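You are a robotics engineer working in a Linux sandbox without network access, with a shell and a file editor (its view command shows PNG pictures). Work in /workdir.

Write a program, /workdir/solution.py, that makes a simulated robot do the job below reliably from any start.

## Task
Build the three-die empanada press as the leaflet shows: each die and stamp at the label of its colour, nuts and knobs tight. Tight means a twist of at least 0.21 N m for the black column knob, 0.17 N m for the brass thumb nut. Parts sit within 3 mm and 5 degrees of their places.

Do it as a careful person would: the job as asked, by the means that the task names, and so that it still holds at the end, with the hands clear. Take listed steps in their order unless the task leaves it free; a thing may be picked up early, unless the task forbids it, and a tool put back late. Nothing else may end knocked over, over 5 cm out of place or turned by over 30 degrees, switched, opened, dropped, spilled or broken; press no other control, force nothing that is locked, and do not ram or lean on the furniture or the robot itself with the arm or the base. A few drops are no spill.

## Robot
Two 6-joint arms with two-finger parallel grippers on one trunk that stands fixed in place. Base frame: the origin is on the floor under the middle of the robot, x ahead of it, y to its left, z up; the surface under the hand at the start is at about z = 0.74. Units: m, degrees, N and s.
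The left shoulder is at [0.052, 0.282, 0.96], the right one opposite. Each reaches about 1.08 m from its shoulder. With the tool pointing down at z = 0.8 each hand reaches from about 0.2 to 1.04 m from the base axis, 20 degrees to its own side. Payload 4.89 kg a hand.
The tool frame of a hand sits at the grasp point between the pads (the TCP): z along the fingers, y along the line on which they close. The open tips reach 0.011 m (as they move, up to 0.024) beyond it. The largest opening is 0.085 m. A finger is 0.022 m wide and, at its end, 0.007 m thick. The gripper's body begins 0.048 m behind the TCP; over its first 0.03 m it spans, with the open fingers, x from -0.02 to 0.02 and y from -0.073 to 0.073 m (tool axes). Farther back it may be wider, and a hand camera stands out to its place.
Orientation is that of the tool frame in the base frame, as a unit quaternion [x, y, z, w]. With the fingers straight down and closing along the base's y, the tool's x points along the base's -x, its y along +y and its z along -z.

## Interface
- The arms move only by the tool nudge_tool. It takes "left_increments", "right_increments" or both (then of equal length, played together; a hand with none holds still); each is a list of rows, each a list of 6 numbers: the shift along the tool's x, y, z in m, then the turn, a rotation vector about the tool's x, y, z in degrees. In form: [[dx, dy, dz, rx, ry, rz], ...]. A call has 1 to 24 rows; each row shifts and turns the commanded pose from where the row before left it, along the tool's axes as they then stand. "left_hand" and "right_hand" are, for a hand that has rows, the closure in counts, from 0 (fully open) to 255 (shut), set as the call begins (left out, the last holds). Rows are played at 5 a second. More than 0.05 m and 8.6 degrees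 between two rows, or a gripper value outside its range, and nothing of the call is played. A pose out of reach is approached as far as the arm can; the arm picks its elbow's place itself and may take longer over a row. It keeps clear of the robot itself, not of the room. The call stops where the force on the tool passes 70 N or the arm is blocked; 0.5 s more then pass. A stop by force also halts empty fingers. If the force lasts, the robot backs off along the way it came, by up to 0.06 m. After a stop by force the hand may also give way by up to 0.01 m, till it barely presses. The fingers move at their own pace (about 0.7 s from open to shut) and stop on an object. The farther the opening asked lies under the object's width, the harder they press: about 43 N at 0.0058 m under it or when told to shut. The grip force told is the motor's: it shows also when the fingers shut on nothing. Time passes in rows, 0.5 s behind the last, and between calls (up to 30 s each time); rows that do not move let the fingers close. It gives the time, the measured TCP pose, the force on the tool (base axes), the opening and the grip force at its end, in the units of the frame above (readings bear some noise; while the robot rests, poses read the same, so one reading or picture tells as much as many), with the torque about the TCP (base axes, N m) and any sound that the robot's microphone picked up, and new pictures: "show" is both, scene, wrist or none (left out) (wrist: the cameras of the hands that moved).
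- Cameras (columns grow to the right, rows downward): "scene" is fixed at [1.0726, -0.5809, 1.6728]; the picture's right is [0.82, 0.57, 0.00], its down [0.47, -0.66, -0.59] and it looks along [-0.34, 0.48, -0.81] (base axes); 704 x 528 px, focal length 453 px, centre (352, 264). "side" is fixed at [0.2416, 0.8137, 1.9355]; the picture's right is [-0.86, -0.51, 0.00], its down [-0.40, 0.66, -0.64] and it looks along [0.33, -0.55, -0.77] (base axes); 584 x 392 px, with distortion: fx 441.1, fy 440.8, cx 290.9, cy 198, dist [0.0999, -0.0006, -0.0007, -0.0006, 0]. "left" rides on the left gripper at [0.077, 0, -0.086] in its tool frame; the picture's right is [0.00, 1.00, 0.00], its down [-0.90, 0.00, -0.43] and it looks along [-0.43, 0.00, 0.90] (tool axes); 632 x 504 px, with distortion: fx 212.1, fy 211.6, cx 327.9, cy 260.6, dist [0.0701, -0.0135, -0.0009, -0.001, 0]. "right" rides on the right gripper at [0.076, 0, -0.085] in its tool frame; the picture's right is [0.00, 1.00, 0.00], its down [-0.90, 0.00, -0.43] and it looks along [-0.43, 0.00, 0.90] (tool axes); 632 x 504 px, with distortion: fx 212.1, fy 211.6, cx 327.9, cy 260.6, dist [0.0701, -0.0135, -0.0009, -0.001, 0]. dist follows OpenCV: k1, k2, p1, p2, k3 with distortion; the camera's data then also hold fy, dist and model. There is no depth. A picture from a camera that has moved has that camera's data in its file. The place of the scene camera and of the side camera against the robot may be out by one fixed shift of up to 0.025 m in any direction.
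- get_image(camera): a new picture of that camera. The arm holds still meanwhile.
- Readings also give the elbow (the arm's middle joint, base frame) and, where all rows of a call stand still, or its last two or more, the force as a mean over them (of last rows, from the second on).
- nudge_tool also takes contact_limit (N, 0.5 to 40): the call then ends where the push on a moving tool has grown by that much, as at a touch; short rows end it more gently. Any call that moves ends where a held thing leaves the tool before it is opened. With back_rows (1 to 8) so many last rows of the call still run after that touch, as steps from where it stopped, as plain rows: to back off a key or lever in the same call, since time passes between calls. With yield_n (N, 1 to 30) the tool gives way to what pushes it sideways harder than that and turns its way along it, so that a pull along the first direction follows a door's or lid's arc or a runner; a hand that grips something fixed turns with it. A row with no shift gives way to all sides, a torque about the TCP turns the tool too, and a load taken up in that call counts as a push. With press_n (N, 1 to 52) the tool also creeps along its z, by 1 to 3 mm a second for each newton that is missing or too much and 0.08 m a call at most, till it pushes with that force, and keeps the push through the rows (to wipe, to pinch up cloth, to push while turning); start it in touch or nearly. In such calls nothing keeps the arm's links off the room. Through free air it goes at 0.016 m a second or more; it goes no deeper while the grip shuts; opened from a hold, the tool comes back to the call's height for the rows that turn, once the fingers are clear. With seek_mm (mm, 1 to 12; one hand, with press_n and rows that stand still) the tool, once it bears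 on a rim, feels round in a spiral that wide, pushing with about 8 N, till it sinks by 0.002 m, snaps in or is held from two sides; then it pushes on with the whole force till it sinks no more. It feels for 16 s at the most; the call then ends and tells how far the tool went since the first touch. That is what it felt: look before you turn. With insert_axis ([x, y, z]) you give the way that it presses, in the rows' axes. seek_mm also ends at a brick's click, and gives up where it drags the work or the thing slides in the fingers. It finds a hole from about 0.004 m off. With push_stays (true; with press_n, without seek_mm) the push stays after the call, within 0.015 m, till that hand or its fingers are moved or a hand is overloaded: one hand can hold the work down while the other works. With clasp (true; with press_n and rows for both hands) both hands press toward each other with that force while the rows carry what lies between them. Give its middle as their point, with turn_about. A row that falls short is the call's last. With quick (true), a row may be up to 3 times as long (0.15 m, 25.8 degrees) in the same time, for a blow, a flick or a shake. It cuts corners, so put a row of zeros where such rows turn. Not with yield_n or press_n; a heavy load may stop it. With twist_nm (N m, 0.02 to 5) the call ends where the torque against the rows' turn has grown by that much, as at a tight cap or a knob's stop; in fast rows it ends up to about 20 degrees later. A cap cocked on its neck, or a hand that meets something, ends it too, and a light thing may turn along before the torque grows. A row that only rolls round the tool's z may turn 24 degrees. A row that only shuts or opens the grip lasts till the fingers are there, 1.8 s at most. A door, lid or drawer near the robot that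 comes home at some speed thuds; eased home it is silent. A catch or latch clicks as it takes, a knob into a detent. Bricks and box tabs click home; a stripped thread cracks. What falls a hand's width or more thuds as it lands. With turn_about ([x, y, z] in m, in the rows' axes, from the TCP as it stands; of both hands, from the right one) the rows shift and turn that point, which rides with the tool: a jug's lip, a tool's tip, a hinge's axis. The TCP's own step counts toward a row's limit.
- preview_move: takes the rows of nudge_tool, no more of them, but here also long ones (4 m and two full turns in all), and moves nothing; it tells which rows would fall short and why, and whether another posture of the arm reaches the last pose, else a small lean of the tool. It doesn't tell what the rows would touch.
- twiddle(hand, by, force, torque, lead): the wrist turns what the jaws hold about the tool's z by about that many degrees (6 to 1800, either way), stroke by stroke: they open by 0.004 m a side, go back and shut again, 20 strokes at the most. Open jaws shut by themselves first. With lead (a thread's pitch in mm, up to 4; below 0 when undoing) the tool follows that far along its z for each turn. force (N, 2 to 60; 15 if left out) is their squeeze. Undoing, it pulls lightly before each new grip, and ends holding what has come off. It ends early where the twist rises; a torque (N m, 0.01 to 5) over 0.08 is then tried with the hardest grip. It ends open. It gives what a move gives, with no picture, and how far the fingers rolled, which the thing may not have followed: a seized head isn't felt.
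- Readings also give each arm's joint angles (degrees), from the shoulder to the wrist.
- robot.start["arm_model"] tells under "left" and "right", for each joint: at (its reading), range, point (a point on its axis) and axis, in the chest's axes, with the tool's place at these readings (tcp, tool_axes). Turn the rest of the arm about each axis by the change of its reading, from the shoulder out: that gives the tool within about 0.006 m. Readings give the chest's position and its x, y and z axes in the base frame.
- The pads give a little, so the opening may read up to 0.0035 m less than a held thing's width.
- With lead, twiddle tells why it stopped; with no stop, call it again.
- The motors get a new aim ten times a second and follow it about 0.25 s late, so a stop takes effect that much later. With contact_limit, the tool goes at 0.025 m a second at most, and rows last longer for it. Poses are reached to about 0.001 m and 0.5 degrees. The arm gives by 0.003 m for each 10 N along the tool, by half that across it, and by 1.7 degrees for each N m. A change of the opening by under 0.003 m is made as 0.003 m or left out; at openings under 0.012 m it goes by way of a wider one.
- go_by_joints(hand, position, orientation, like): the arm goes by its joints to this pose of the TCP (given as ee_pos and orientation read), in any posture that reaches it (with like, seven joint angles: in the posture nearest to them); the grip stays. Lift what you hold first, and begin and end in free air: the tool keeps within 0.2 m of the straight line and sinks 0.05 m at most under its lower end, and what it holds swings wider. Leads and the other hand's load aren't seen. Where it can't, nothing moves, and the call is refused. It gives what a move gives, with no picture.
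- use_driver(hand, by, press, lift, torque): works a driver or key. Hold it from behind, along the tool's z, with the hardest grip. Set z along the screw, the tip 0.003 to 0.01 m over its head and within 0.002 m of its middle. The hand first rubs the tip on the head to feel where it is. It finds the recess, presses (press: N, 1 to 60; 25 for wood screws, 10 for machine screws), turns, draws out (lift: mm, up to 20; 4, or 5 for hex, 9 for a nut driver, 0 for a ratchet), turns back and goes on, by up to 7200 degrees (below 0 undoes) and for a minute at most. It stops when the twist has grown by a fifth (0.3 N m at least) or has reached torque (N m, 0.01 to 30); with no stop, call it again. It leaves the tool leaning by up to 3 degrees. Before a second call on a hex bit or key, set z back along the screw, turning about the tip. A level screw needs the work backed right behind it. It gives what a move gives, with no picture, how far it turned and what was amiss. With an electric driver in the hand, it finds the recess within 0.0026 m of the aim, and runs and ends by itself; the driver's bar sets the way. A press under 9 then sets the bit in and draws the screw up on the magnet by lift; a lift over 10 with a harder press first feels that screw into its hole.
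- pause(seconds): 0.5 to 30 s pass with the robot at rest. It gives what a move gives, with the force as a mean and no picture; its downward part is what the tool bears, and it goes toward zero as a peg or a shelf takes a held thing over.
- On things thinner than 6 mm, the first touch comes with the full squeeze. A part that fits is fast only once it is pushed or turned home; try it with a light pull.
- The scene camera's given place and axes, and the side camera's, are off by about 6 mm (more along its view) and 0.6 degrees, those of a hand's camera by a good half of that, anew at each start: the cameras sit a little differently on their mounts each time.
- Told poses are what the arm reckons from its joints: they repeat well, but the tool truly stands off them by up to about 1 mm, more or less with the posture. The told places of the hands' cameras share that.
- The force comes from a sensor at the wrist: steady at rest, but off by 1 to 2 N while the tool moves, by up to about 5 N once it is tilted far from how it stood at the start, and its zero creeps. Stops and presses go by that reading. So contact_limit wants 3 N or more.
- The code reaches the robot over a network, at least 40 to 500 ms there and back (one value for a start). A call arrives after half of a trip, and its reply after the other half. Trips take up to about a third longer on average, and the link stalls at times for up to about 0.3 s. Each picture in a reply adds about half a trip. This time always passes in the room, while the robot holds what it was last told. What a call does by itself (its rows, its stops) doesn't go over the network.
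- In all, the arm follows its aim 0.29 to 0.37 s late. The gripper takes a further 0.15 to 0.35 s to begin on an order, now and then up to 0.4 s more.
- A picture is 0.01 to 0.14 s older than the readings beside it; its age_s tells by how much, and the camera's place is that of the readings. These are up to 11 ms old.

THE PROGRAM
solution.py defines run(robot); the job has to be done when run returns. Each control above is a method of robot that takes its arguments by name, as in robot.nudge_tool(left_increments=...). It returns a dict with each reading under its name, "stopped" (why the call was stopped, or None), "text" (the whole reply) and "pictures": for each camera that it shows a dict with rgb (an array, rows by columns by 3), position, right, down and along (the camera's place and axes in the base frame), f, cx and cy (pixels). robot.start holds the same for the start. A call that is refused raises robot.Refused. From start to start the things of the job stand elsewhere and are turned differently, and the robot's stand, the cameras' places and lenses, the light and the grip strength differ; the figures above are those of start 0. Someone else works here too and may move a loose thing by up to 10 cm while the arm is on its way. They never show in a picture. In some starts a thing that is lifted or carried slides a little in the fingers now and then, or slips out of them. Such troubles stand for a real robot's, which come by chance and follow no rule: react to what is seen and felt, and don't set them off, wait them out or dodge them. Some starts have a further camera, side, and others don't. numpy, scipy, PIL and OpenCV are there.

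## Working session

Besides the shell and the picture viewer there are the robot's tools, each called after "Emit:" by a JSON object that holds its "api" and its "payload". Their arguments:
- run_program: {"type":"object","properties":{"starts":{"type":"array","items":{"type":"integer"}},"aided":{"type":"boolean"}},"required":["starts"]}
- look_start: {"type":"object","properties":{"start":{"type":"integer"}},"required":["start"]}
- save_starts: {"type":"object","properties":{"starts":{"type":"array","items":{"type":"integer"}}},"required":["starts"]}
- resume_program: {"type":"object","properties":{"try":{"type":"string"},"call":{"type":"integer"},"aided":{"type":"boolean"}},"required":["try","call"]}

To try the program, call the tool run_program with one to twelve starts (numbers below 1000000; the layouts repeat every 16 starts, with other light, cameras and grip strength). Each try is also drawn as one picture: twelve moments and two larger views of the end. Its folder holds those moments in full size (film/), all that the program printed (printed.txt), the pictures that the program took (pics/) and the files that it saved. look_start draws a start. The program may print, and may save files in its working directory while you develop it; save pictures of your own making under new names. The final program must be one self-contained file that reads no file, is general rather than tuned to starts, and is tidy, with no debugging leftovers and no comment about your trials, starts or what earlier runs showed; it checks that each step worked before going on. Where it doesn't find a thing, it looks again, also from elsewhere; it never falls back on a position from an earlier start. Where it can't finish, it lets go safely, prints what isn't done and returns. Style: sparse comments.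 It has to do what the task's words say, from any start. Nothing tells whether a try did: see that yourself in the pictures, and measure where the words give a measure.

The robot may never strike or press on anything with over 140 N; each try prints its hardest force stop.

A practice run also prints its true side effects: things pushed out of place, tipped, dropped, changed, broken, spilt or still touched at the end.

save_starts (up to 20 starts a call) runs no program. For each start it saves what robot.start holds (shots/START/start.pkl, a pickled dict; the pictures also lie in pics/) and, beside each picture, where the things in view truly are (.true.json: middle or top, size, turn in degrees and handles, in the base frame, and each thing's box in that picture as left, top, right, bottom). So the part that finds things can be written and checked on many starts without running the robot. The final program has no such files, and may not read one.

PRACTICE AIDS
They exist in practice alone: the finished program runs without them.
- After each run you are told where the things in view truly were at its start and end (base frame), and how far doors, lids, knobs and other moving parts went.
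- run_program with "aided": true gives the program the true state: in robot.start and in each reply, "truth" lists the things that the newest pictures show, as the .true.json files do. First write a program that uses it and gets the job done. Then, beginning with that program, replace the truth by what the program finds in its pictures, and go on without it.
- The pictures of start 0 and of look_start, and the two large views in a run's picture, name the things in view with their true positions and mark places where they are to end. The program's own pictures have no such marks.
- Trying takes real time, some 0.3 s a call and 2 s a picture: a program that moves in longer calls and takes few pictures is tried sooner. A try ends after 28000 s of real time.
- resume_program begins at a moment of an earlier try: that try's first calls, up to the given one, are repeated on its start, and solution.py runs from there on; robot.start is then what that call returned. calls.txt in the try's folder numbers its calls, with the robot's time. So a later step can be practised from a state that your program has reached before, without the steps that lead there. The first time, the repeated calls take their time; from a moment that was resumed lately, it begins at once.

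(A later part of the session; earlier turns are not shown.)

```bash
cd /workdir; cat src/c_x_strays.py src/d_arm.py
```

```text
# ---------------------------------------------------------------- finding a part that may lie any way up

# What the prisms of a part look like, where that is not its flavour's colour.
LOOKS = {'collar': ['orange'], 'nut': ['yellow', 'yellow'], 'bar': ['blue'], 'pad': ['white'], 'spring': ['dark'],
         'knob': ['dark', 'yellow'], 'platen': ['white'], 'base': ['teal']}
# The tilts at which a part comes to rest on a level top.
RESTS = {'knob': (0, 47.5, 90, 180), 'nut': (0, 50, 90, 180), 'stamp': (0, 74, 180), 'die': (0, 90, 180)}
REVERSIBLE = ('spring', 'collar', 'pad', 'bar')


def ramp(value, none, full):
    return np.clip((value - none) / (full - none), 0, 1)


def looks(part):
    return [part.colour] if part.colour else LOOKS.get(part.kind, [])


def likeness(tint, look):
    light, vivid = tint[..., 0], np.hypot(tint[..., 1], tint[..., 2])
    if look == 'white':
        return ramp(vivid, 0.32, 0.24) * ramp(tint[..., 1] + tint[..., 2], 0.06, 0.13) * ramp(light, -0.75, -0.5)
    if look == 'dark':
        return ramp(light, -0.3, -0.6) * ramp(vivid, 0.36, 0.26) * ramp(tint[..., 1], -0.12, -0.04)
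    if look == 'blue':
        return ramp(hue_off(tint, look), 60, 40) * ramp(vivid, 0.1, 0.2)
    return ramp(hue_off(tint, look), 26, 17) * ramp(vivid, 0.2, 0.4)


def grown(mask, pixels):
    return cv2.dilate(np.float32(mask), np.ones((2 * pixels + 1,) * 2, np.uint8))


def depth_in(parts, points):
    return -min(prism.distance(apply(inverse(p.T), points)).min() for p in parts for prism in p.shape.prisms)


def canonical(kind, T):
    """The same pose with a reversible part the right way up, and a round one's y axis level."""
    shape = SHAPES[kind]
    if kind in REVERSIBLE and T[2, 2] < 0:
        T = T @ pose(UP * shape.height, ry(180))
    if not shape.period:
        T = pose(T[:3, 3], rz(math.degrees(math.atan2(T[1, 2], T[0, 2]))) @ ry(tilt_of(T)))
    return T


def attitudes(kind):
    """Orientations to try for a part: those in which it rests on a level top, and some in which it leans."""
    shape = SHAPES[kind]
    if not shape.period:
        return np.array([rz(yaw) @ ry(tilt) for tilt in {25, 60, *RESTS.get(kind, (0, 90))}
                         for yaw in (range(0, 360, 20) if tilt % 180 else [0])])
    faces = [np.eye(3), rx(90), rx(-90), ry(90), rx(30), rx(-30), ry(25), ry(-25)] + [rx(180)] * (kind == 'die')
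    return np.array([rz(yaw) @ face for face in faces for yaw in np.arange(0, shape.period, 0.5 / shape.radius)])


class Evidence:
    """What one view says about a part: which pixels look like it, and which of them the known parts explain."""

    def __init__(self, view, part, known, room):
        self.view, tint = view, view.tint(view.image)
        self.likes = {look: np.float32(likeness(tint, look)) for look in looks(part)}
        self.like = self.likes[looks(part)[0]]
        if part.kind == 'spring':
            self.like[:] = cv2.morphologyEx(self.like, cv2.MORPH_CLOSE, cv2.getStructuringElement(cv2.MORPH_ELLIPSE, (11, 11)))
        if part.kind == 'knob':
            self.likes['yellow'] *= cv2.blur(self.like, (31, 31)) > 0.2
            self.like = np.maximum(self.like, grown(self.likes['yellow'], 1))
        self.range, alike = np.full(view.free.shape, np.inf, np.float32), np.zeros(view.free.shape, bool)
        for other in known:
            for prism, look in itertools.zip_longest(other.shape.prisms, looks(other)):
                depth = view.depth(prism, other.T)
                same = look == looks(part)[0] or look is None and (other.kind == 'leaflet' or looks(part)[0] in ('dark', 'white'))
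                alike[depth < self.range] = same
                self.range = np.minimum(self.range, depth)
        for label, flavour in zip(LABELS, room.flavours):
            if flavour == looks(part)[0]:
                alike |= view.depth(Prism(label / MM, 18, 19), room.base.T) < self.range
        off_table = np.isinf(np.minimum(self.range, view.depth(Prism(room.bench / MM, -1, 0), pose(UP * room.table))))
        self.telling = view.free * (1 - 0.8 * grown(alike | off_table, 2) * (self.like > 0.3))

    def at(self, points):
        """How much an image of points looks like the part, and what weight that has."""
        q = cv2.transform(np.float32(points), np.float32(inverse(self.view.camera)[:3]))
        uv = self.view.pixels(q)
        in_front = np.linalg.norm(q, axis=-1) < sample(np.minimum(self.range, 9), uv) + 3 * MM
        return sample(self.like, uv), sample(self.telling, uv) * in_front

    def overlap(self, part, T):
        """For each of the part's looks: the areas that its picture at this pose shares with, and covers with, it."""
        depths = np.array([self.view.depth(prism, T) for prism in part.shape.prisms])
        nearest = depths.min(0)
        around = grown(np.isfinite(nearest), 5) * self.telling * ~(self.range < np.minimum(nearest, nearest.min() + 0.02) - 3 * MM)
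        areas = []
        for look, like in self.likes.items():
            mask = np.any([np.isfinite(d) & (d == nearest) for d, own in zip(depths, looks(part)) if own == look], 0)
            areas.append([(np.minimum(like, mask) * around).sum(), (np.maximum(like, mask) * around).sum()])
        return np.array(areas)


class Search:
    """Looks for one part among the known ones, by its colour and its edges in several views at once."""

    def __init__(self, part, room, seat):
        self.part, self.room, self.seat, self.known = part, room, seat, room.others(part)
        self.shape, self.evidence = WHOLE.get(part.kind, part.shape), {}

    def study(self, views):
        for view in views:
            if view not in self.evidence:
                self.evidence[view] = Evidence(view, self.part, self.known, self.room)
        return [self.evidence[view] for view in views]

    def agreement(self, views, points):
        """How well the views agree that the points lie in the part."""
        likes, weights = np.array([evidence.at(points) for evidence in self.study(views)]).swapaxes(0, 1)
        total = weights.sum(0)
        return ((likes * weights).sum(0) / (total + 0.15)) ** 3 * ramp(total, 1.0, 1.6)

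    def leads(self, views, low, high):
        """Spots that are worth a closer look, each with poses that the part may have there."""
        part = self.part
        for other in detect({part.kind: STOCK[part.kind]}, views, self.room.table, self.known, low, high):
            if other.colour == part.colour:
                yield other.centre, [other.T]
        if self.seat and apart(part.T, self.seat.T) < 0.03:
            yield apply(self.seat.T, part.shape.centre), []
        if part.kind != 'platen':
            yield from ((point, []) for point in self.spots(views, low, high, 3))
        yield np.r_[part.centre[:2], self.room.table + 0.03], []

    def spots(self, views, low, high, count):
        """Where the part may be, best first."""
        cell, found = 3 * MM, []
        xs, ys = (np.arange(a, b, cell) for a, b in zip(low, high))
        for z in np.arange(6, 125, 7) * MM:
            points = np.stack(np.broadcast_arrays(xs[None], ys[:, None], self.room.table + z), -1)
            agreed = self.agreement(views, points)
            merit = cv2.GaussianBlur(agreed, (0, 0), 5.5 * MM / cell)
            merit -= 0.8 * cv2.GaussianBlur(agreed, (0, 0), (min(self.shape.radius, 0.04) + 0.016) / cell)
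            peaks = (merit >= grown(merit, 2)) & (merit > 0.1)
            found += zip(merit[peaks] - 0.5 * z, points[peaks])
        chosen = []
        for _, point in sorted(found, key=lambda f: -f[0]):
            if len(chosen) < count and all(np.linalg.norm(point - c) > 0.025 + self.shape.radius for c in chosen):
                if inside(self.room.bench, point) > -0.01 and depth_in(self.known, [point]) < 3 * MM:
                    chosen.append(point)
        return chosen

    def level_seeds(self, views, near):
        """Poses around those at which the top face, laid level at some height, matches best."""
        shape, places = self.shape, []
        for z in self.room.table + np.arange(0, 0.11, 0.008):
            plane = Plane(views, z + shape.top, near[:2] - 0.26, near[:2] + 0.26)
            gate = np.linalg.norm(np.indices(plane.seen.shape) * Plane.CELL - 0.26, axis=0) < 0.07
            places += [(merit, pose([x, y, z], rz(yaw))) for x, y, yaw, merit in plane.match(shape, gate, 1)]
        tilts = [np.eye(3), rx(15), rx(-15), *map(ry, (4, -4, 9, -9))]
        return [T @ pose(R=tilt @ rz(turn)) for _, T in sorted(places, key=lambda p: -p[0])[:5]
                for tilt in tilts for turn in (0, 180)]

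    def seeds(self, views, near):
        """Poses in which the part fills the space that the views leave for it."""
        shape, table, skin = self.shape, self.room.table, self.part.shape.skin
        cell, reach = 1.5 * MM + shape.radius / 60, shape.radius * (2 if shape.period else 1) + shape.height / 2 + 0.015
        low = np.r_[near[:2] - reach, max(table, near[2] - 0.05)]
        grid = np.stack(np.meshgrid(*map(np.arange, low, near + [reach, reach, 0.05], [cell] * 3), indexing='ij'), -1)
        hull = self.agreement(views, grid.reshape(len(grid), -1, 3)).reshape(grid.shape[:3])
        smooth = gaussian_filter(hull, 6 * MM / cell)
        for other in self.known:
            if depth_in([other], [near]) > -1.5 * reach:
                points = apply(inverse(other.T), grid.reshape(-1, 3))
                hull.flat[np.any([prism.distance(points) < 0 for prism in other.shape.prisms], 0)] = -1
        signs, middle = np.repeat([1 / len(skin), -0.6 / len(skin)], len(skin)), skin[:, :3].mean(0)
        probes = np.vstack([skin[:, :3] - 2 * MM * skin[:, 3:], skin[:, :3] + 3 * MM * skin[:, 3:]]) - middle

        def merit(R, p):
            at = np.einsum('nij,mj->nmi', R, probes) + p[:, None]
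            values = map_coordinates(hull, ((at - low) / cell).reshape(-1, 3).T, order=1).reshape(at.shape[:2])
            values[:, len(skin):].clip(0, None, values[:, len(skin):])
            return values @ signs - 30 * np.maximum(table - (R[:, 2] @ (shape.corners - middle).T).min(1) - p[:, 2], 0)

        patches = label_patches(smooth > 0.55 * smooth.max())[0]
        core = patches == patches.flat[(smooth * np.exp(-((grid - near) ** 2).sum(-1) / reach ** 2)).argmax()]
        R = attitudes(self.part.kind)
        p = np.tile(grid[core].mean(0), (len(R), 1))
        dice, values = np.random.default_rng(0), merit(R, p)
        for spread in np.geomspace(1, 0.12, 60):
            turns = Rotation.from_rotvec(dice.normal(0, spread * min(0.03, MM / shape.radius), p.shape))
            other = turns.as_matrix() @ R, p + dice.normal(0, 3 * MM * spread, p.shape)
            trial = merit(*other)
            better = trial > values
            R[better], p[better], values[better] = other[0][better], other[1][better], trial[better]
        best = np.argsort(-values)[:12 if shape.radius > 0.02 or self.part.kind == 'spring' else 40]
        return [canonical(self.part.kind, pose(p[k] - R[k] @ middle, R[k])) for k in best]

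    def rate(self, views, T, share):
        if self.part.kind == 'platen':
            return 2 * share
        both, either = sum(evidence.overlap(self.part, T) for evidence in self.study(views)).T
        doubt = 0.02 * either.sum()
        overlap = (both + doubt * (np.arange(len(both)) > 0)) / (either + doubt + 1)
        points = apply(T, self.shape.edges[:, :3])
        sunk = max(self.room.table - points[:, 2].min(), depth_in(self.known, points))
        unsupported = 0 if self.seat and self.seat.holds(T) else ramp(abs(sunk), 2 * MM, 6 * MM)
        resting = min(abs(tilt_of(T) - tilt) for tilt in RESTS.get(self.part.kind, (0, 90))) < 6
        return share + overlap.mean() + 0.1 * resting - 0.2 * unsupported

    def identify(self, views, near, guesses):
        """The merit of the pose that fits best near a spot, and that pose."""
        kind, shape = self.part.kind, self.shape
        if self.seat and np.linalg.norm(self.seat.T[:2, 3] - near[:2]) < 0.03:
            guesses = [*guesses, self.seat.T, shifted(self.seat.T, UP * 6 * MM)]
        seeds = [*guesses, *(self.level_seeds if kind == 'platen' else self.seeds)(views, near)]
        if kind == 'stamp':
            seeds += [T @ pose(R=rz(a)) for T in seeds if abs(T[2, 2]) > 0.9 for a in (30, 60)]
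        if kind == 'die':
            seeds += [T @ turned(pose(), R(180), shape.centre) for T in seeds[:len(guesses) + 3] for R in (rx, ry, rz)]
        if kind == 'bar':
            seeds = [T @ pose([x, 0, 0]) for T in seeds[:len(guesses) + 2] for x in np.arange(-60, 61, 6) * MM]
        spread, axes, starts = leeway((3, 3, 3), (8, 8, 8)), [0, 2] if shape.period else [2], []
        rough = [fit(shape, T, views, spread, self.known, (5, 3)) for T in seeds]
        for T, _, _ in sorted(rough, key=lambda f: -f[1]):
            if len(starts) < 8 and all(np.abs(T - other)[:3, axes].max() > 0.15 for other in starts):
                starts.append(T)
        fits = [fit(shape, T, views, spread, self.known, (3, 2, 1.5)) for T in starts]
        return max(((self.rate(views, T, share), canonical(kind, T)) for T, share, _ in fits),
                   key=lambda r: r[0], default=(0, None))

# ---------------------------------------------------------------- moving an arm

SHUT, WIDE = 0.0, 0.085


class Dropped(Failed):
    """The part has left the fingers."""


class Link:
    """The robot and its latest reply."""

    def __init__(self, robot):
        self.robot, self.reply = robot, robot.start

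    def call(self, control, **arguments):
        try:
            self.reply = getattr(self.robot, control)(**arguments)
        except self.robot.Refused as refusal:
            raise Failed(f'the robot refused a move ({refusal})')
        return self.reply


class Arm:
    def __init__(self, link, name):
        self.link, self.name, self.side = link, name, 1 if name == 'left' else -1
        self.mount = np.zeros(6)
        self.frames = {}
        self.flipped = self.parked = False
        self.aim = self.tool
        self.held = self.in_hand = self.held_width = None

    def read(self, key):
        return self.link.reply[f'{self.name}_{key}']

    @property
    def tool(self):
        return pose(self.read('ee_pos'), Rotation.from_quat(self.read('orientation')).as_matrix())

    @property
    def opening(self):
        return float(np.clip(self.read('grip_width'), SHUT, WIDE))

    @property
    def force(self):
        return np.array(self.link.reply.get(f'{self.name}_mean force') or self.read('wrist_force'))

    def joints(self, T):
        return joints_for(self.side, T, self.flipped)

    def reaches(self, T):
        """Whether the arm gets to this pose with its elbow still bent, and can rise from there."""
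        q = self.joints(T)
        return q is not None and q[3] > 18 and self.joints(shifted(T, UP * 0.06)) is not None

    def drawn_in(self, T, distance, rise):
        inwards = (shoulder(self.side) - T[:3, 3]) * [1, 1, 0]
        return shifted(T, distance * inwards / np.linalg.norm(inwards) + rise * UP)

    def view(self):
        return View(self.link.reply['pictures'][self.name], self.tool, self.opening, self.mount)

    def play(self, poses, opening=None, rest=0, look=False, **options):
        """Moves through the poses, after setting the grip. Returns why it stopped early, if it did."""
        step, turn = (0.09, 20) if options.get('quick') else (0.046, 8.5)
        path = [self.aim] * (1 if opening is None else 2)
        for T in poses:
            path += between(path[-1], T, step, turn)
        path += [path[-1]] * max(rest, 2 * look, 2 - len(path))
        if opening is not None:
            options[f'{self.name}_hand'] = counts(opening)
        self.parked = False
        for first in range(0, len(path) - 1, 24):
            piece = path[first:first + 25]
            steps = [inverse(a) @ b for a, b in zip(piece, piece[1:])]
            rows = [np.round(np.r_[s[:3, 3], np.degrees(rotvec(s[:3, :3]))], 7).tolist() for s in steps]
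            if look and first + 25 >= len(path):
                options['show'] = 'wrist'
            stopped = self.link.call('nudge_tool', **{f'{self.name}_increments': rows}, **options)['stopped']
            self.aim = piece[-1]
            if stopped:
                self.aim = self.nearest(piece)
            if 'press_n' in options or self.distance(self.aim) > 12 * MM:
                self.aim = self.tool
                if not stopped and 'press_n' not in options:
                    stopped = 'the hand fell short of its aim'
            if self.held:
                self.check_grip(stopped)
            if stopped:
                return stopped
        return None

    def check_grip(self, stopped):
        if 'left the tool' in (stopped or '') or self.opening < min(self.held_width - 5 * MM, 0.6 * self.held_width):
            part, self.held = self.held, None
            part.T, part.lost = self.tool @ self.in_hand, True
            raise Dropped(f'the {part} slipped out of the {self.name} hand')

    def distance(self, T):
        off = inverse(T) @ self.tool
        return np.linalg.norm(off[:3, 3]) + 0.1 * np.linalg.norm(rotvec(off[:3, :3]))

    def nearest(self, path):
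        a, b = min(zip(path, path[1:]), key=lambda ends: self.distance(ends[0]) + self.distance(ends[1]))
        return min([a] + between(a, b, max(0.2 * MM, np.linalg.norm((b - a)[:3, 3]) / 30), 0.3), key=self.distance)

    def move(self, poses, **options):
        """A move through free air; returns the view at its end where one is asked for."""
        stopped = self.play(poses, **options)
        if stopped:
            raise Failed(f'the {self.name} arm was stopped: {stopped}')
        return self.view() if options.get('look') else None

    def trim(self, gain=1.0):
        """Takes the present error off the next move, so that it is the measured pose that ends at the goal."""
        error = self.tool @ inverse(self.aim)
        self.aim = pose(self.aim[:3, 3] + gain * (self.tool - self.aim)[:3, 3],
                        from_rotvec(gain * rotvec(error[:3, :3])) @ self.aim[:3, :3])

    def trimmed(self, goal, gain=1.0):
        self.trim(gain)
        return goal

    def feel(self, goal, limit=5.0, step=3 * MM, **options):
        """Goes straight to the goal unless it touches something. Returns whether it touched."""
        return self.play(between(self.aim, goal, step, 2), contact_limit=limit, **options) is not None

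    def down_axis(self):
        return np.round(self.aim[:3, :3].T @ -UP, 5).tolist()

    def change_wrist(self, T, flipped):
        q = joints_for(self.side, T, flipped)
        if q is None:
            raise Failed('no posture for turning the wrist over')
        self.link.call('go_by_joints', hand=self.name, position=T[:3, 3].tolist(),
                       orientation=Rotation.from_matrix(T[:3, :3]).as_quat().tolist(), like=q.tolist())
        self.flipped, self.aim, self.parked = self.read('joint angles')[5] < 0, self.tool, False
        if self.flipped != flipped or self.distance(T) > 10 * MM:
            raise Failed('the wrist did not turn over')
```

```bash
cd /workdir; cat src/e_plan.py
```

```text
# ---------------------------------------------------------------- planning

ALL_ROUND = tuple(range(-180, 180, 15))
# Per kind: where the pads meet (x, y), the height of their lowest corner, the width there (all mm),
# the headings of the hand against the part, and a cost. The platen swings in a grip that is askew.
GRIPS = {
    'die': [((0, -6), 10, 76, (90, -90), 0), ((0, 0), 6, 48, (0, 180), 0)],
    'pad': [((-1, 5.8), 6, 51.8, (77, -103), 0), ((1, 5.8), 6, 51.8, (103, -77), 0), ((0, 0), 2.5, 26.8, (0, 180), 0)],
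    'spring': [((0, 0), 33, 22, ALL_ROUND, 0)],
    'platen': [((x, 0), 22, 5.7, (90 - skew, 90 + skew, skew - 90, -90 - skew), skew ** 2 / 250)
               for x in (-40, 40) for skew in (3, 8, 14, 21, 30)],
    'collar': [((0, 0), 1.5, 26, ALL_ROUND, 0)],
    'knob': [((0, 0), 7, 32, ALL_ROUND, 0)],
    'stamp': [((0, 0), 23.5, 28, ALL_ROUND, 0)],
    'bar': [((x, 0), 1.5, 24, (0, 180), 0) for x in (-60, 60, 0)],
    'nut': [((0, 0), 5, 24, ALL_ROUND, 0)],
}
SHALLOW_DIE_GRIP = [((0, -4), 14, 76, (90,), 0)]
# The lean and spin of the hand, and what they cost: the camera sees best from above the part.
STANCES = ((45, 180, 0), (35, 180, 0.1), (52, 180, 0.5), (22, 180, 0.6), (10, 180, 0.9),
           (0, 0, 1.0), (15, 0, 1.2), (30, 0, 1.5), (47, 0, 2.5))
OUTLOOKS = ((45, 180), (22, 180), (0, 0), (18, 0), (35, 0), (30, 90), (30, -90))
CAMERA = np.array([0.0765, 0, -0.0855])


def pads_at(point, heading, lean, spin, width):
    """The tool pose that has the pads' lowest corner level with the point, and the point between them."""
    R, lying = tool_axes(heading, lean, spin), tool_axes(heading, lean, 0)
    corner = tip_reach(width) * R[:, 2] + 11 * MM * lying[:, 0]
    back = 11 * MM * max(0.0, 1 - lean / 45) * rz(heading)[:, 0]
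    return pose(np.asarray(point) - back - corner, R)


class Grip:
    """A way for one arm to hold a part: G is the tool's pose in the part's frame."""

    def __init__(self, arm, G, width, cost, family=None, heading=0, spare=7 * MM):
        self.arm, self.G, self.width, self.cost, self.family, self.heading = arm, G, width, cost, family, heading
        self.opening = min(WIDE, width + 2 * spare)


@functools.lru_cache(maxsize=None)
def stray_grips(kind):
    """Grips from all round the closing line, as (G, width, cost, heading), for a part that may lie any way up."""
    body, grips = SHAPES[kind].prisms[kind == 'platen'], []
    heights = np.linspace(body.z0, body.z1, 21)
    for xy, _, width, headings, extra in GRIPS[kind]:
        line = with_z(np.tile(xy, (len(heights), 1)) * MM, heights)
        for heading, lean in itertools.product(headings, np.arange(-180, 180, 7.5)):
            R = tool_axes(heading, lean, 0)
            for k, depth in itertools.product((10, 4, 16), (7, 3, 0)):
                tips = line[k] + depth * MM * R[:, 2]
                x, _, z = ((line - tips) @ R).T
                touching = np.mean((np.abs(x) < 10 * MM) & (z < -MM)) * (body.z1 - body.z0)
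                if touching > 3 * MM:
                    cost = extra + 1.5 * max(0, 1 - touching / 0.012) + (7 - depth) / 30
                    cost += 20 * abs(heights[k] - heights[10])
                    grips.append((pose(tips - tip_reach(width * MM) * R[:, 2], R), width * MM, cost, heading))
    return grips


def grips_of(arms, table):
    return [Grip(arm, pads_at(np.r_[xy, z] * MM, heading, lean, spin, width * MM), width * MM, cost + extra,
                 (arm.name, tuple(np.round(rz(-heading)[:2, :2] @ xy)), z, lean, spin), heading)
            for arm in arms for xy, z, width, headings, extra in table for lean, spin, cost in STANCES
            for heading in headings]


class Room:
    """What stands where, and which poses and ways are free."""

    def __init__(self, arms):
        self.arms, self.parts, self.base, self.table = arms, [], None, TABLE_Z
        self.bench, self.flavours, self.blocker, self.spots, self.leaflets = None, None, None, [], []

    def others(self, *parts):
        held = [arm.held for arm in self.arms]
        return [p for p in self.parts + self.leaflets + [self.base] if p and p not in parts and p not in held and not p.lost]

    def mark_bench(self, bench, leaflet):
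        """Lays out spots for regripping, well inside the table's outline."""
        grid = np.mgrid[BENCH_LOW[0]:self.base.T[0, 3]:0.03, BENCH_LOW[1]:BENCH_HIGH[1]:0.03].reshape(2, -1).T
        self.spots = [xy for xy in grid if inside(bench, xy) > 0.06]
        self.bench, self.leaflets = bench, [leaflet]

    def gap(self, balls, parts):
        """The least distance from the balls to these parts and to the leaflet behind the base."""
        gap = 1.0
        low = (balls[:, :3] - balls[:, 3:]).min(0)
        high = (balls[:, :3] + balls[:, 3:]).max(0)
        for part in parts:
            reach = part.shape.radius + part.shape.height + 0.03
            if (part.T[:3, 3] < low - reach).any() or (part.T[:3, 3] > high + reach).any():
                continue
            points = apply(inverse(part.T), balls[:, :3])
            for prism in part.shape.prisms:
                near = (np.maximum(prism.low - points, points - prism.high).max(1) - balls[:, 3]) < 0.03
                if near.any():
                    gap = min(gap, (prism.distance(points[near]) - balls[near, 3]).min())
        if self.blocker is not None:
            gap = min(gap, (cdist(balls[:, :3], self.blocker[:, :3]) - balls[:, 3:] - self.blocker[:, 3]).min())
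        return gap

    def body(self, arm, T, q, opening):
        hand = hand_balls(round(opening / MM))
        return np.c_[apply(T, hand[:, :3]), hand[:, 3]], arm_at(arm.side, q)[1]

    def block_with(self, arm):
        """Makes this arm, as it stands, an obstacle for the other one."""
        hand, links = self.body(arm, arm.aim, arm.read('joint angles'), arm.opening)
        balls = [hand[:3], hand[3::5] + [0, 0, 0, 3 * MM], links]
        if arm.held:
            balls.append(with_z(apply(arm.aim, self.load(arm.held, arm.in_hand)), 0))
        self.blocker = np.vstack(balls)

    def free(self, arm, T, opening, parts, margin, floor=0.0, load=None):
        """The joint angles for this pose, if the arm and its load keep the margin from the parts there."""
        q = arm.joints(T)
        if q is None:
            return None
        hand, links = self.body(arm, T, q, opening)
        if load is not None:
            hand = np.vstack([hand, np.c_[apply(T, load), np.zeros(len(load))]])
        if (hand[:, 2] - hand[:, 3]).min() < self.table + floor or (links[:, 2] - links[:, 3]).min() < self.table + 0.012:
            return None
        return q if self.gap(hand, parts) > margin and self.gap(links, parts) > max(margin, 4 * MM) else None

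    def load(self, part, in_hand):
        return apply(in_hand, np.vstack([part.shape.edges[:, :3], part.shape.corners])) if part else None

    def departures(self, arm, opening):
        """The hand's pose and, in case that is at the end of the arm's range, a free one close by that is not."""
        yield arm.aim
        load = self.load(arm.held, arm.in_hand)
        for back, turn, rise in itertools.product((0, 0.015, 0.04), (0, 5, -5, 12, -12), (0.02, 0.05, 0)):
            T = spun(arm.drawn_in(arm.aim, back, rise), turn, arm.aim[:3, 3])
            q = self.free(arm, T, opening, self.others(), 2 * MM, 0, load) if arm.reaches(T) else None
            if q is not None and abs(q[6]) < 170 and abs(q[6] - arm.read('joint angles')[6]) < 40:
                yield T
                return

    def way(self, arm, start, goal, opening, part=None, in_hand=None):
        """Poses that lead up from the start, across, and down to the goal, as low as is safe."""
        parts, load = self.others(part), self.load(part, in_hand)
        floor = 0.07 if any(p.lost for p in self.parts) else 0.02
        for height in np.arange(min(start[2, 3], goal[2, 3]), 1.13, 0.02):
            a, b = (shifted(T, UP * max(0, height - T[2, 3])) for T in (start, goal))
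            qa, qb = (self.free(arm, T, opening, parts, 0.014, floor, load) for T in (a, b))
            if qa is None or qb is None:
                continue
            for path in self.crossings(arm, a, b, qa, qb, part is not None):
                if all(self.free(arm, T, opening, parts, 0.014, floor, load) is not None for T in path):
                    return (between(start, a, 0.025, 8) + [a] + path[(len(path) + 1) % 2::2] + [b]
                            + between(b, goal, 0.02, 8))
        return None

    def crossings(self, arm, a, b, qa, qb, loaded):
        """Ways from a to b: straight with the load kept level, or else by the joints."""
        turn = b[:3, :3] @ a[:3, :3].T
        if loaded and turn[2, 2] > 0.97:
            for yaw in sorted((yaw_of(turn) + k for k in (-360, 0, 360)), key=abs)[:2]:
                rest = rotvec(rz(-yaw) @ turn)
                n = math.ceil(max(np.linalg.norm((b - a)[:3, 3]) / 0.021, abs(yaw) / 4, 1))
                path = [pose(a[:3, 3] + (b - a)[:3, 3] * f, rz(yaw * f) @ from_rotvec(rest * f) @ a[:3, :3])
                        for f in np.arange(1, n + 1) / n]
                q = [qa] + [arm.joints(T) for T in path]
                if all(j is not None for j in q) and np.abs(np.diff(q, axis=0)).max() < 30:
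                    yield path
                    return
        else:
            turning = np.linalg.norm((qb - qa)[[0, 5, 6]]) + abs((qb - qa) @ [0, 1, 0, 1, -1, 0, 0])
            reach = np.linalg.norm((b - a)[:3, 3]) / (0.021 if loaded else 0.03)
            n = math.ceil(max(reach, turning / (4 if loaded else 9), 1))
            yield [arm_at(arm.side, qa + (qb - qa) * k / n)[0] for k in range(1, n + 1)]

    def rated(self, grips, T, part, margin, lift=0.0, floor=0.0):
        """Those grips that can take or leave the part at this pose, cheapest first, with their cost."""
        parts, options = self.others(part), []
        for grip in grips:
            tool = shifted(T @ grip.G, UP * lift)
            q = grip.arm.joints(tool)
            if q is not None and grip.arm.joints(shifted(tool, UP * 0.06)) is not None:
                strain = max(0, 35 - q[3]) / 15 + max(0, abs(q[6]) - 167) / 5 + abs(q[5] - 90) / 90
                options.append((grip.cost + strain, grip, tool))
        for cost, grip, tool in sorted(options, key=lambda o: o[0]):
            if all(self.free(grip.arm, tool, w, parts, margin, floor) is not None for w in (grip.opening, grip.width)):
                yield cost, grip

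    def carries(self, part, grip, source, target):
        return self.way(grip.arm, source @ grip.G, target @ grip.G, grip.width, part, inverse(grip.G)) is not None

    def finals(self, part, seat):
        return list(self.rated(grips_of(seat.arms, seat.grips), seat.T, part, 0.4 * MM, seat.release))

    def plan(self, part, seat):
        """A grip for the part, the pose to bring it to, and whether that is its seat or a spot for regripping.
        None where the part is hemmed in."""
        finals = self.finals(part, seat)
        if not finals:
            raise Failed(f'no hand reaches the place of the {part}')
        table = GRIPS[part.kind] + [g for g in seat.grips if g not in GRIPS[part.kind]]
        takes = list(self.rated(grips_of(self.arms, table), part.T, part,
                                0.4 * MM if part.T[2, 3] > self.table + 0.01 else 4 * MM))
        pairs = []
        for (cost, take), (more, final) in itertools.product(takes, finals):
            twist = final.heading - take.heading
            if take.family == final.family and (not seat.period or twist % seat.period == 0):
                target = seat.T @ pose(R=rz(twist))
                pairs.append((cost + 2 * more + abs(wrap(yaw_of(target) - yaw_of(part.T))) / 150, take, target))
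        for _, take, target in sorted(pairs, key=lambda p: p[0])[:40]:
            if self.carries(part, take, part.T, shifted(target, UP * (seat.entry + 6 * MM))):
                return take, target, True
        return self.regrip(part, seat, takes, finals) if takes else None

    def vacant(self, near):
        """Level poses all over the table, nearest first."""
        for xy in sorted(self.spots, key=lambda xy: np.linalg.norm(xy - near)):
            yield pose(np.r_[xy, self.table])

    def has_room(self, part, T, margin=0.02, kind=None):
        trial = Part(kind or part.kind, T)
        on_table = all(inside(self.bench, xy) > 0.015 for xy in trial.corners)
        return on_table and not any(clash(trial, other, margin) for other in self.others(part))

    def regrip(self, part, seat, takes, finals):
        by_arm = [[f for _, f in finals if f.arm is arm][:4] for arm in self.arms]
        finals = [f for _, f in finals if any(f in group for group in by_arm)]
        takes = sorted(takes, key=lambda t: t[0] + 1.5 * t[1].family[3] / 45)
        takes = [t for _, t in takes]
        near = (part.T[:2, 3] + seat.T[:2, 3]) / 2 - [0.08, 0]
        tried = 0
        for spot in self.vacant(near):
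            for final, swing in itertools.product(finals, (0, 20, -20, 40, -40)):
                T = spot @ pose(R=rz(yaw_of(seat.T) + swing))
                if not self.has_room(part, T) or not list(self.rated([final], T, part, 10 * MM)):
                    continue
                if not self.carries(part, final, T, shifted(seat.T, UP * (seat.entry + 6 * MM))):
                    continue
                tried += 1
                for twist in np.arange(0, 360, seat.period or 45):
                    there = T @ pose(R=rz(twist))
                    for _, take in itertools.islice(self.rated(takes[:60], there, part, 6 * MM), 4):
                        if self.carries(part, take, part.T, there):
                            return take, there, False
            if tried > 60:
                break
        return None

    def astray(self, part):
        return tilt_of(part.T) > 1 or part.T[2, 3] > self.table + MM

    def laid(self, part, grip, tilt):
        """The part's pose at this tilt about the closing line, as near to a level top as the hand lets it come."""
        R = ry(tilt) @ rz(-grip.heading)
        up, balls = R[2] @ grip.G[:3], hand_balls(round(grip.width / MM))
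        lowest = (part.shape.corners @ R[2]).min()
        drop = max(0.0, lowest + 1.5 * MM - (balls[:, :3] @ up[:3] + up[3] - balls[:, 3]).min())
        return pose(UP * (drop - lowest), R), drop

    def holds(self, part, T, tilt, margin, count):
        """Grips that can take the part at this pose and leave it at that tilt, each with the pose it is left in."""
        grips, ends = [], {}
        for G, width, cost, heading in stray_grips(part.kind):
            _, slant, down = T[2, :3] @ G[:3, :3]
            if down < -0.55 and abs(slant) < 0.45 and (ry(tilt) @ rz(-heading))[2] @ G[:3, 2] < -0.55:
                end, drop = self.laid(part, Grip(None, G, width, 0, heading=heading), tilt)
                for arm in self.arms if drop < 6 * MM else ():
                    grips.append(Grip(arm, G, width, cost + abs(slant) + drop / (6 * MM), spare=min(4 * margin, 7 * MM)))
                    ends[grips[-1]] = end
        parts = self.others(part)
        clear = (grip for _, grip in self.rated(grips, T, part, margin, floor=MM)
                 if all(self.free(grip.arm, shifted(T @ grip.G, UP * z), grip.opening, parts, margin) is not None
                        for z in (0.015, 0.03, 0.045)))
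        return [(grip, ends[grip]) for grip in itertools.islice(clear, count)]

    def righting(self, part):
        """A grip for a part that lies astray, and a pose on bare table that is upright or leads there."""
        near = np.array([min(part.T[0, 3], self.base.T[0, 3] - 0.17), part.T[1, 3]])
        spots = [T for T in self.vacant(near) if self.has_room(part, T, 0.045, 'collar')]
        for tilts, foresee in (((0,), False), ((90, -90), True), ((90, -90), False)):
            for margin, tilt in itertools.product((3 * MM, 0.75 * MM), tilts):
                for grip, end in self.holds(part, part.T, tilt, margin, 6):
                    for T in itertools.islice(self.landings(part, grip, end, spots), 25):
                        if (not foresee or self.holds(part, T, 0, 6 * MM, 1)) and self.carries(part, grip, part.T, T):
                            return grip, T
        return None

    def landings(self, part, grip, end, spots):
        for spot in spots[:240:3]:
            turns = [spot @ pose(R=rz(yaw)) @ end for yaw in range(0, 360, 30)]
            for T in sorted(turns, key=lambda T: T[0, 2] - (T @ grip.G)[0, 2]):
                if grip.arm.reaches(T @ grip.G) and self.has_room(part, T) and any(self.rated([grip], T, part, 8 * MM)):
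                    yield T

    def viewpoints(self, arm, centre, size, count=5):
        """Tool poses from which the camera sees a spot from as many sides as it can, and how far they spread."""
        parts, options = self.others(), []
        for heading, (lean, spin) in itertools.product(range(-180, 180, 30), OUTLOOKS):
            for rise in np.arange(0, 0.13, 0.03):
                T = pose(centre + UP * (0.055 + size + rise), tool_axes(heading, lean, spin))
                if not arm.reaches(T):
                    break
                q, eye = self.free(arm, T, WIDE, parts, 0.016, centre[2] - self.table + 0.03), apply(T, CAMERA)
                if q is not None:
                    if not hidden([centre + UP * 8 * MM], eye, parts).any():
                        options.append(((eye - centre) / np.linalg.norm(eye - centre), 2 * rise, q[6], T))
                    break
        chosen, spread = [], 0.0
        while options and len(chosen) < count:
            merits = [min((np.linalg.norm(d - c[0]) for c in chosen), default=d[2]) - cost for d, cost, _, _ in options]
            spread += max(merits)
            chosen.append(options.pop(int(np.argmax(merits))))
        return [c[3] for c in sorted(chosen, key=lambda c: c[2])], spread

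    def stroke(self, part, T):
        """The longest clockwise run of grips with which a hand can turn the part at this pose."""
        z, width = GRIPS[part.kind][0][1:3]
        best, parts = (0, []), self.others(part)
        for arm, (lean, spin, _) in itertools.product(self.arms, STANCES):
            run, last = [], None
            for heading in range(180, -540, -8):
                grip = Grip(arm, pads_at([0, 0, (z + 1.5) * MM], heading, lean, spin, width * MM), width * MM, 0)
                q = arm.joints(T @ grip.G)
                if (q is None or q[3] < 22 or abs(q[6]) > 170 or arm.joints(shifted(T @ grip.G, UP * 0.05)) is None
                        or self.free(arm, T @ grip.G, grip.opening, parts, 2.5 * MM) is None):
                    run = []
                    continue
                if run and np.abs(q - last).max() > 20:
                    run = []
                run, last = run + [grip], q
                merit = min(len(run), 32) * (1 - lean / 200) - arm.parked
                if merit > best[0]:
                    best = merit, run
        if len(best[1]) < 4:
            raise Failed(f'no hand can turn the {part}')
        return best[1]


class Seat:
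    """Where a part goes. All heights (mm) are above the seat: where the part meets its guides (entry),
    where it is surely in them (sure), and where the fingers have to let go of it (release)."""

    def __init__(self, room, kind, support, xyz, entry, sure, release=0.0, slack=1.8, period=0, grips=None):
        self.kind, self.support, self.local = kind, support, pose(xyz)
        self.T = room.base.T @ self.local
        self.entry, self.sure, self.release, self.slack = (h * MM for h in (entry, sure, release, slack))
        self.period = period
        self.grips, self.arms = grips or GRIPS[kind], room.arms

    def holds(self, T):
        """Whether a part at this pose is in the seat, or so nearly that a push will bring it home."""
        off = inverse(self.T) @ T
        square = not SHAPES[self.kind].period or abs(wrap(yaw_of(off), self.period)) < 6
        high = min(4.5 * MM, 2.5 * MM + self.release)
        return square and apart(T, self.T) < 4.5 * MM and tilt_of(off) < 6 and -9 * MM < off[2, 3] < high
```

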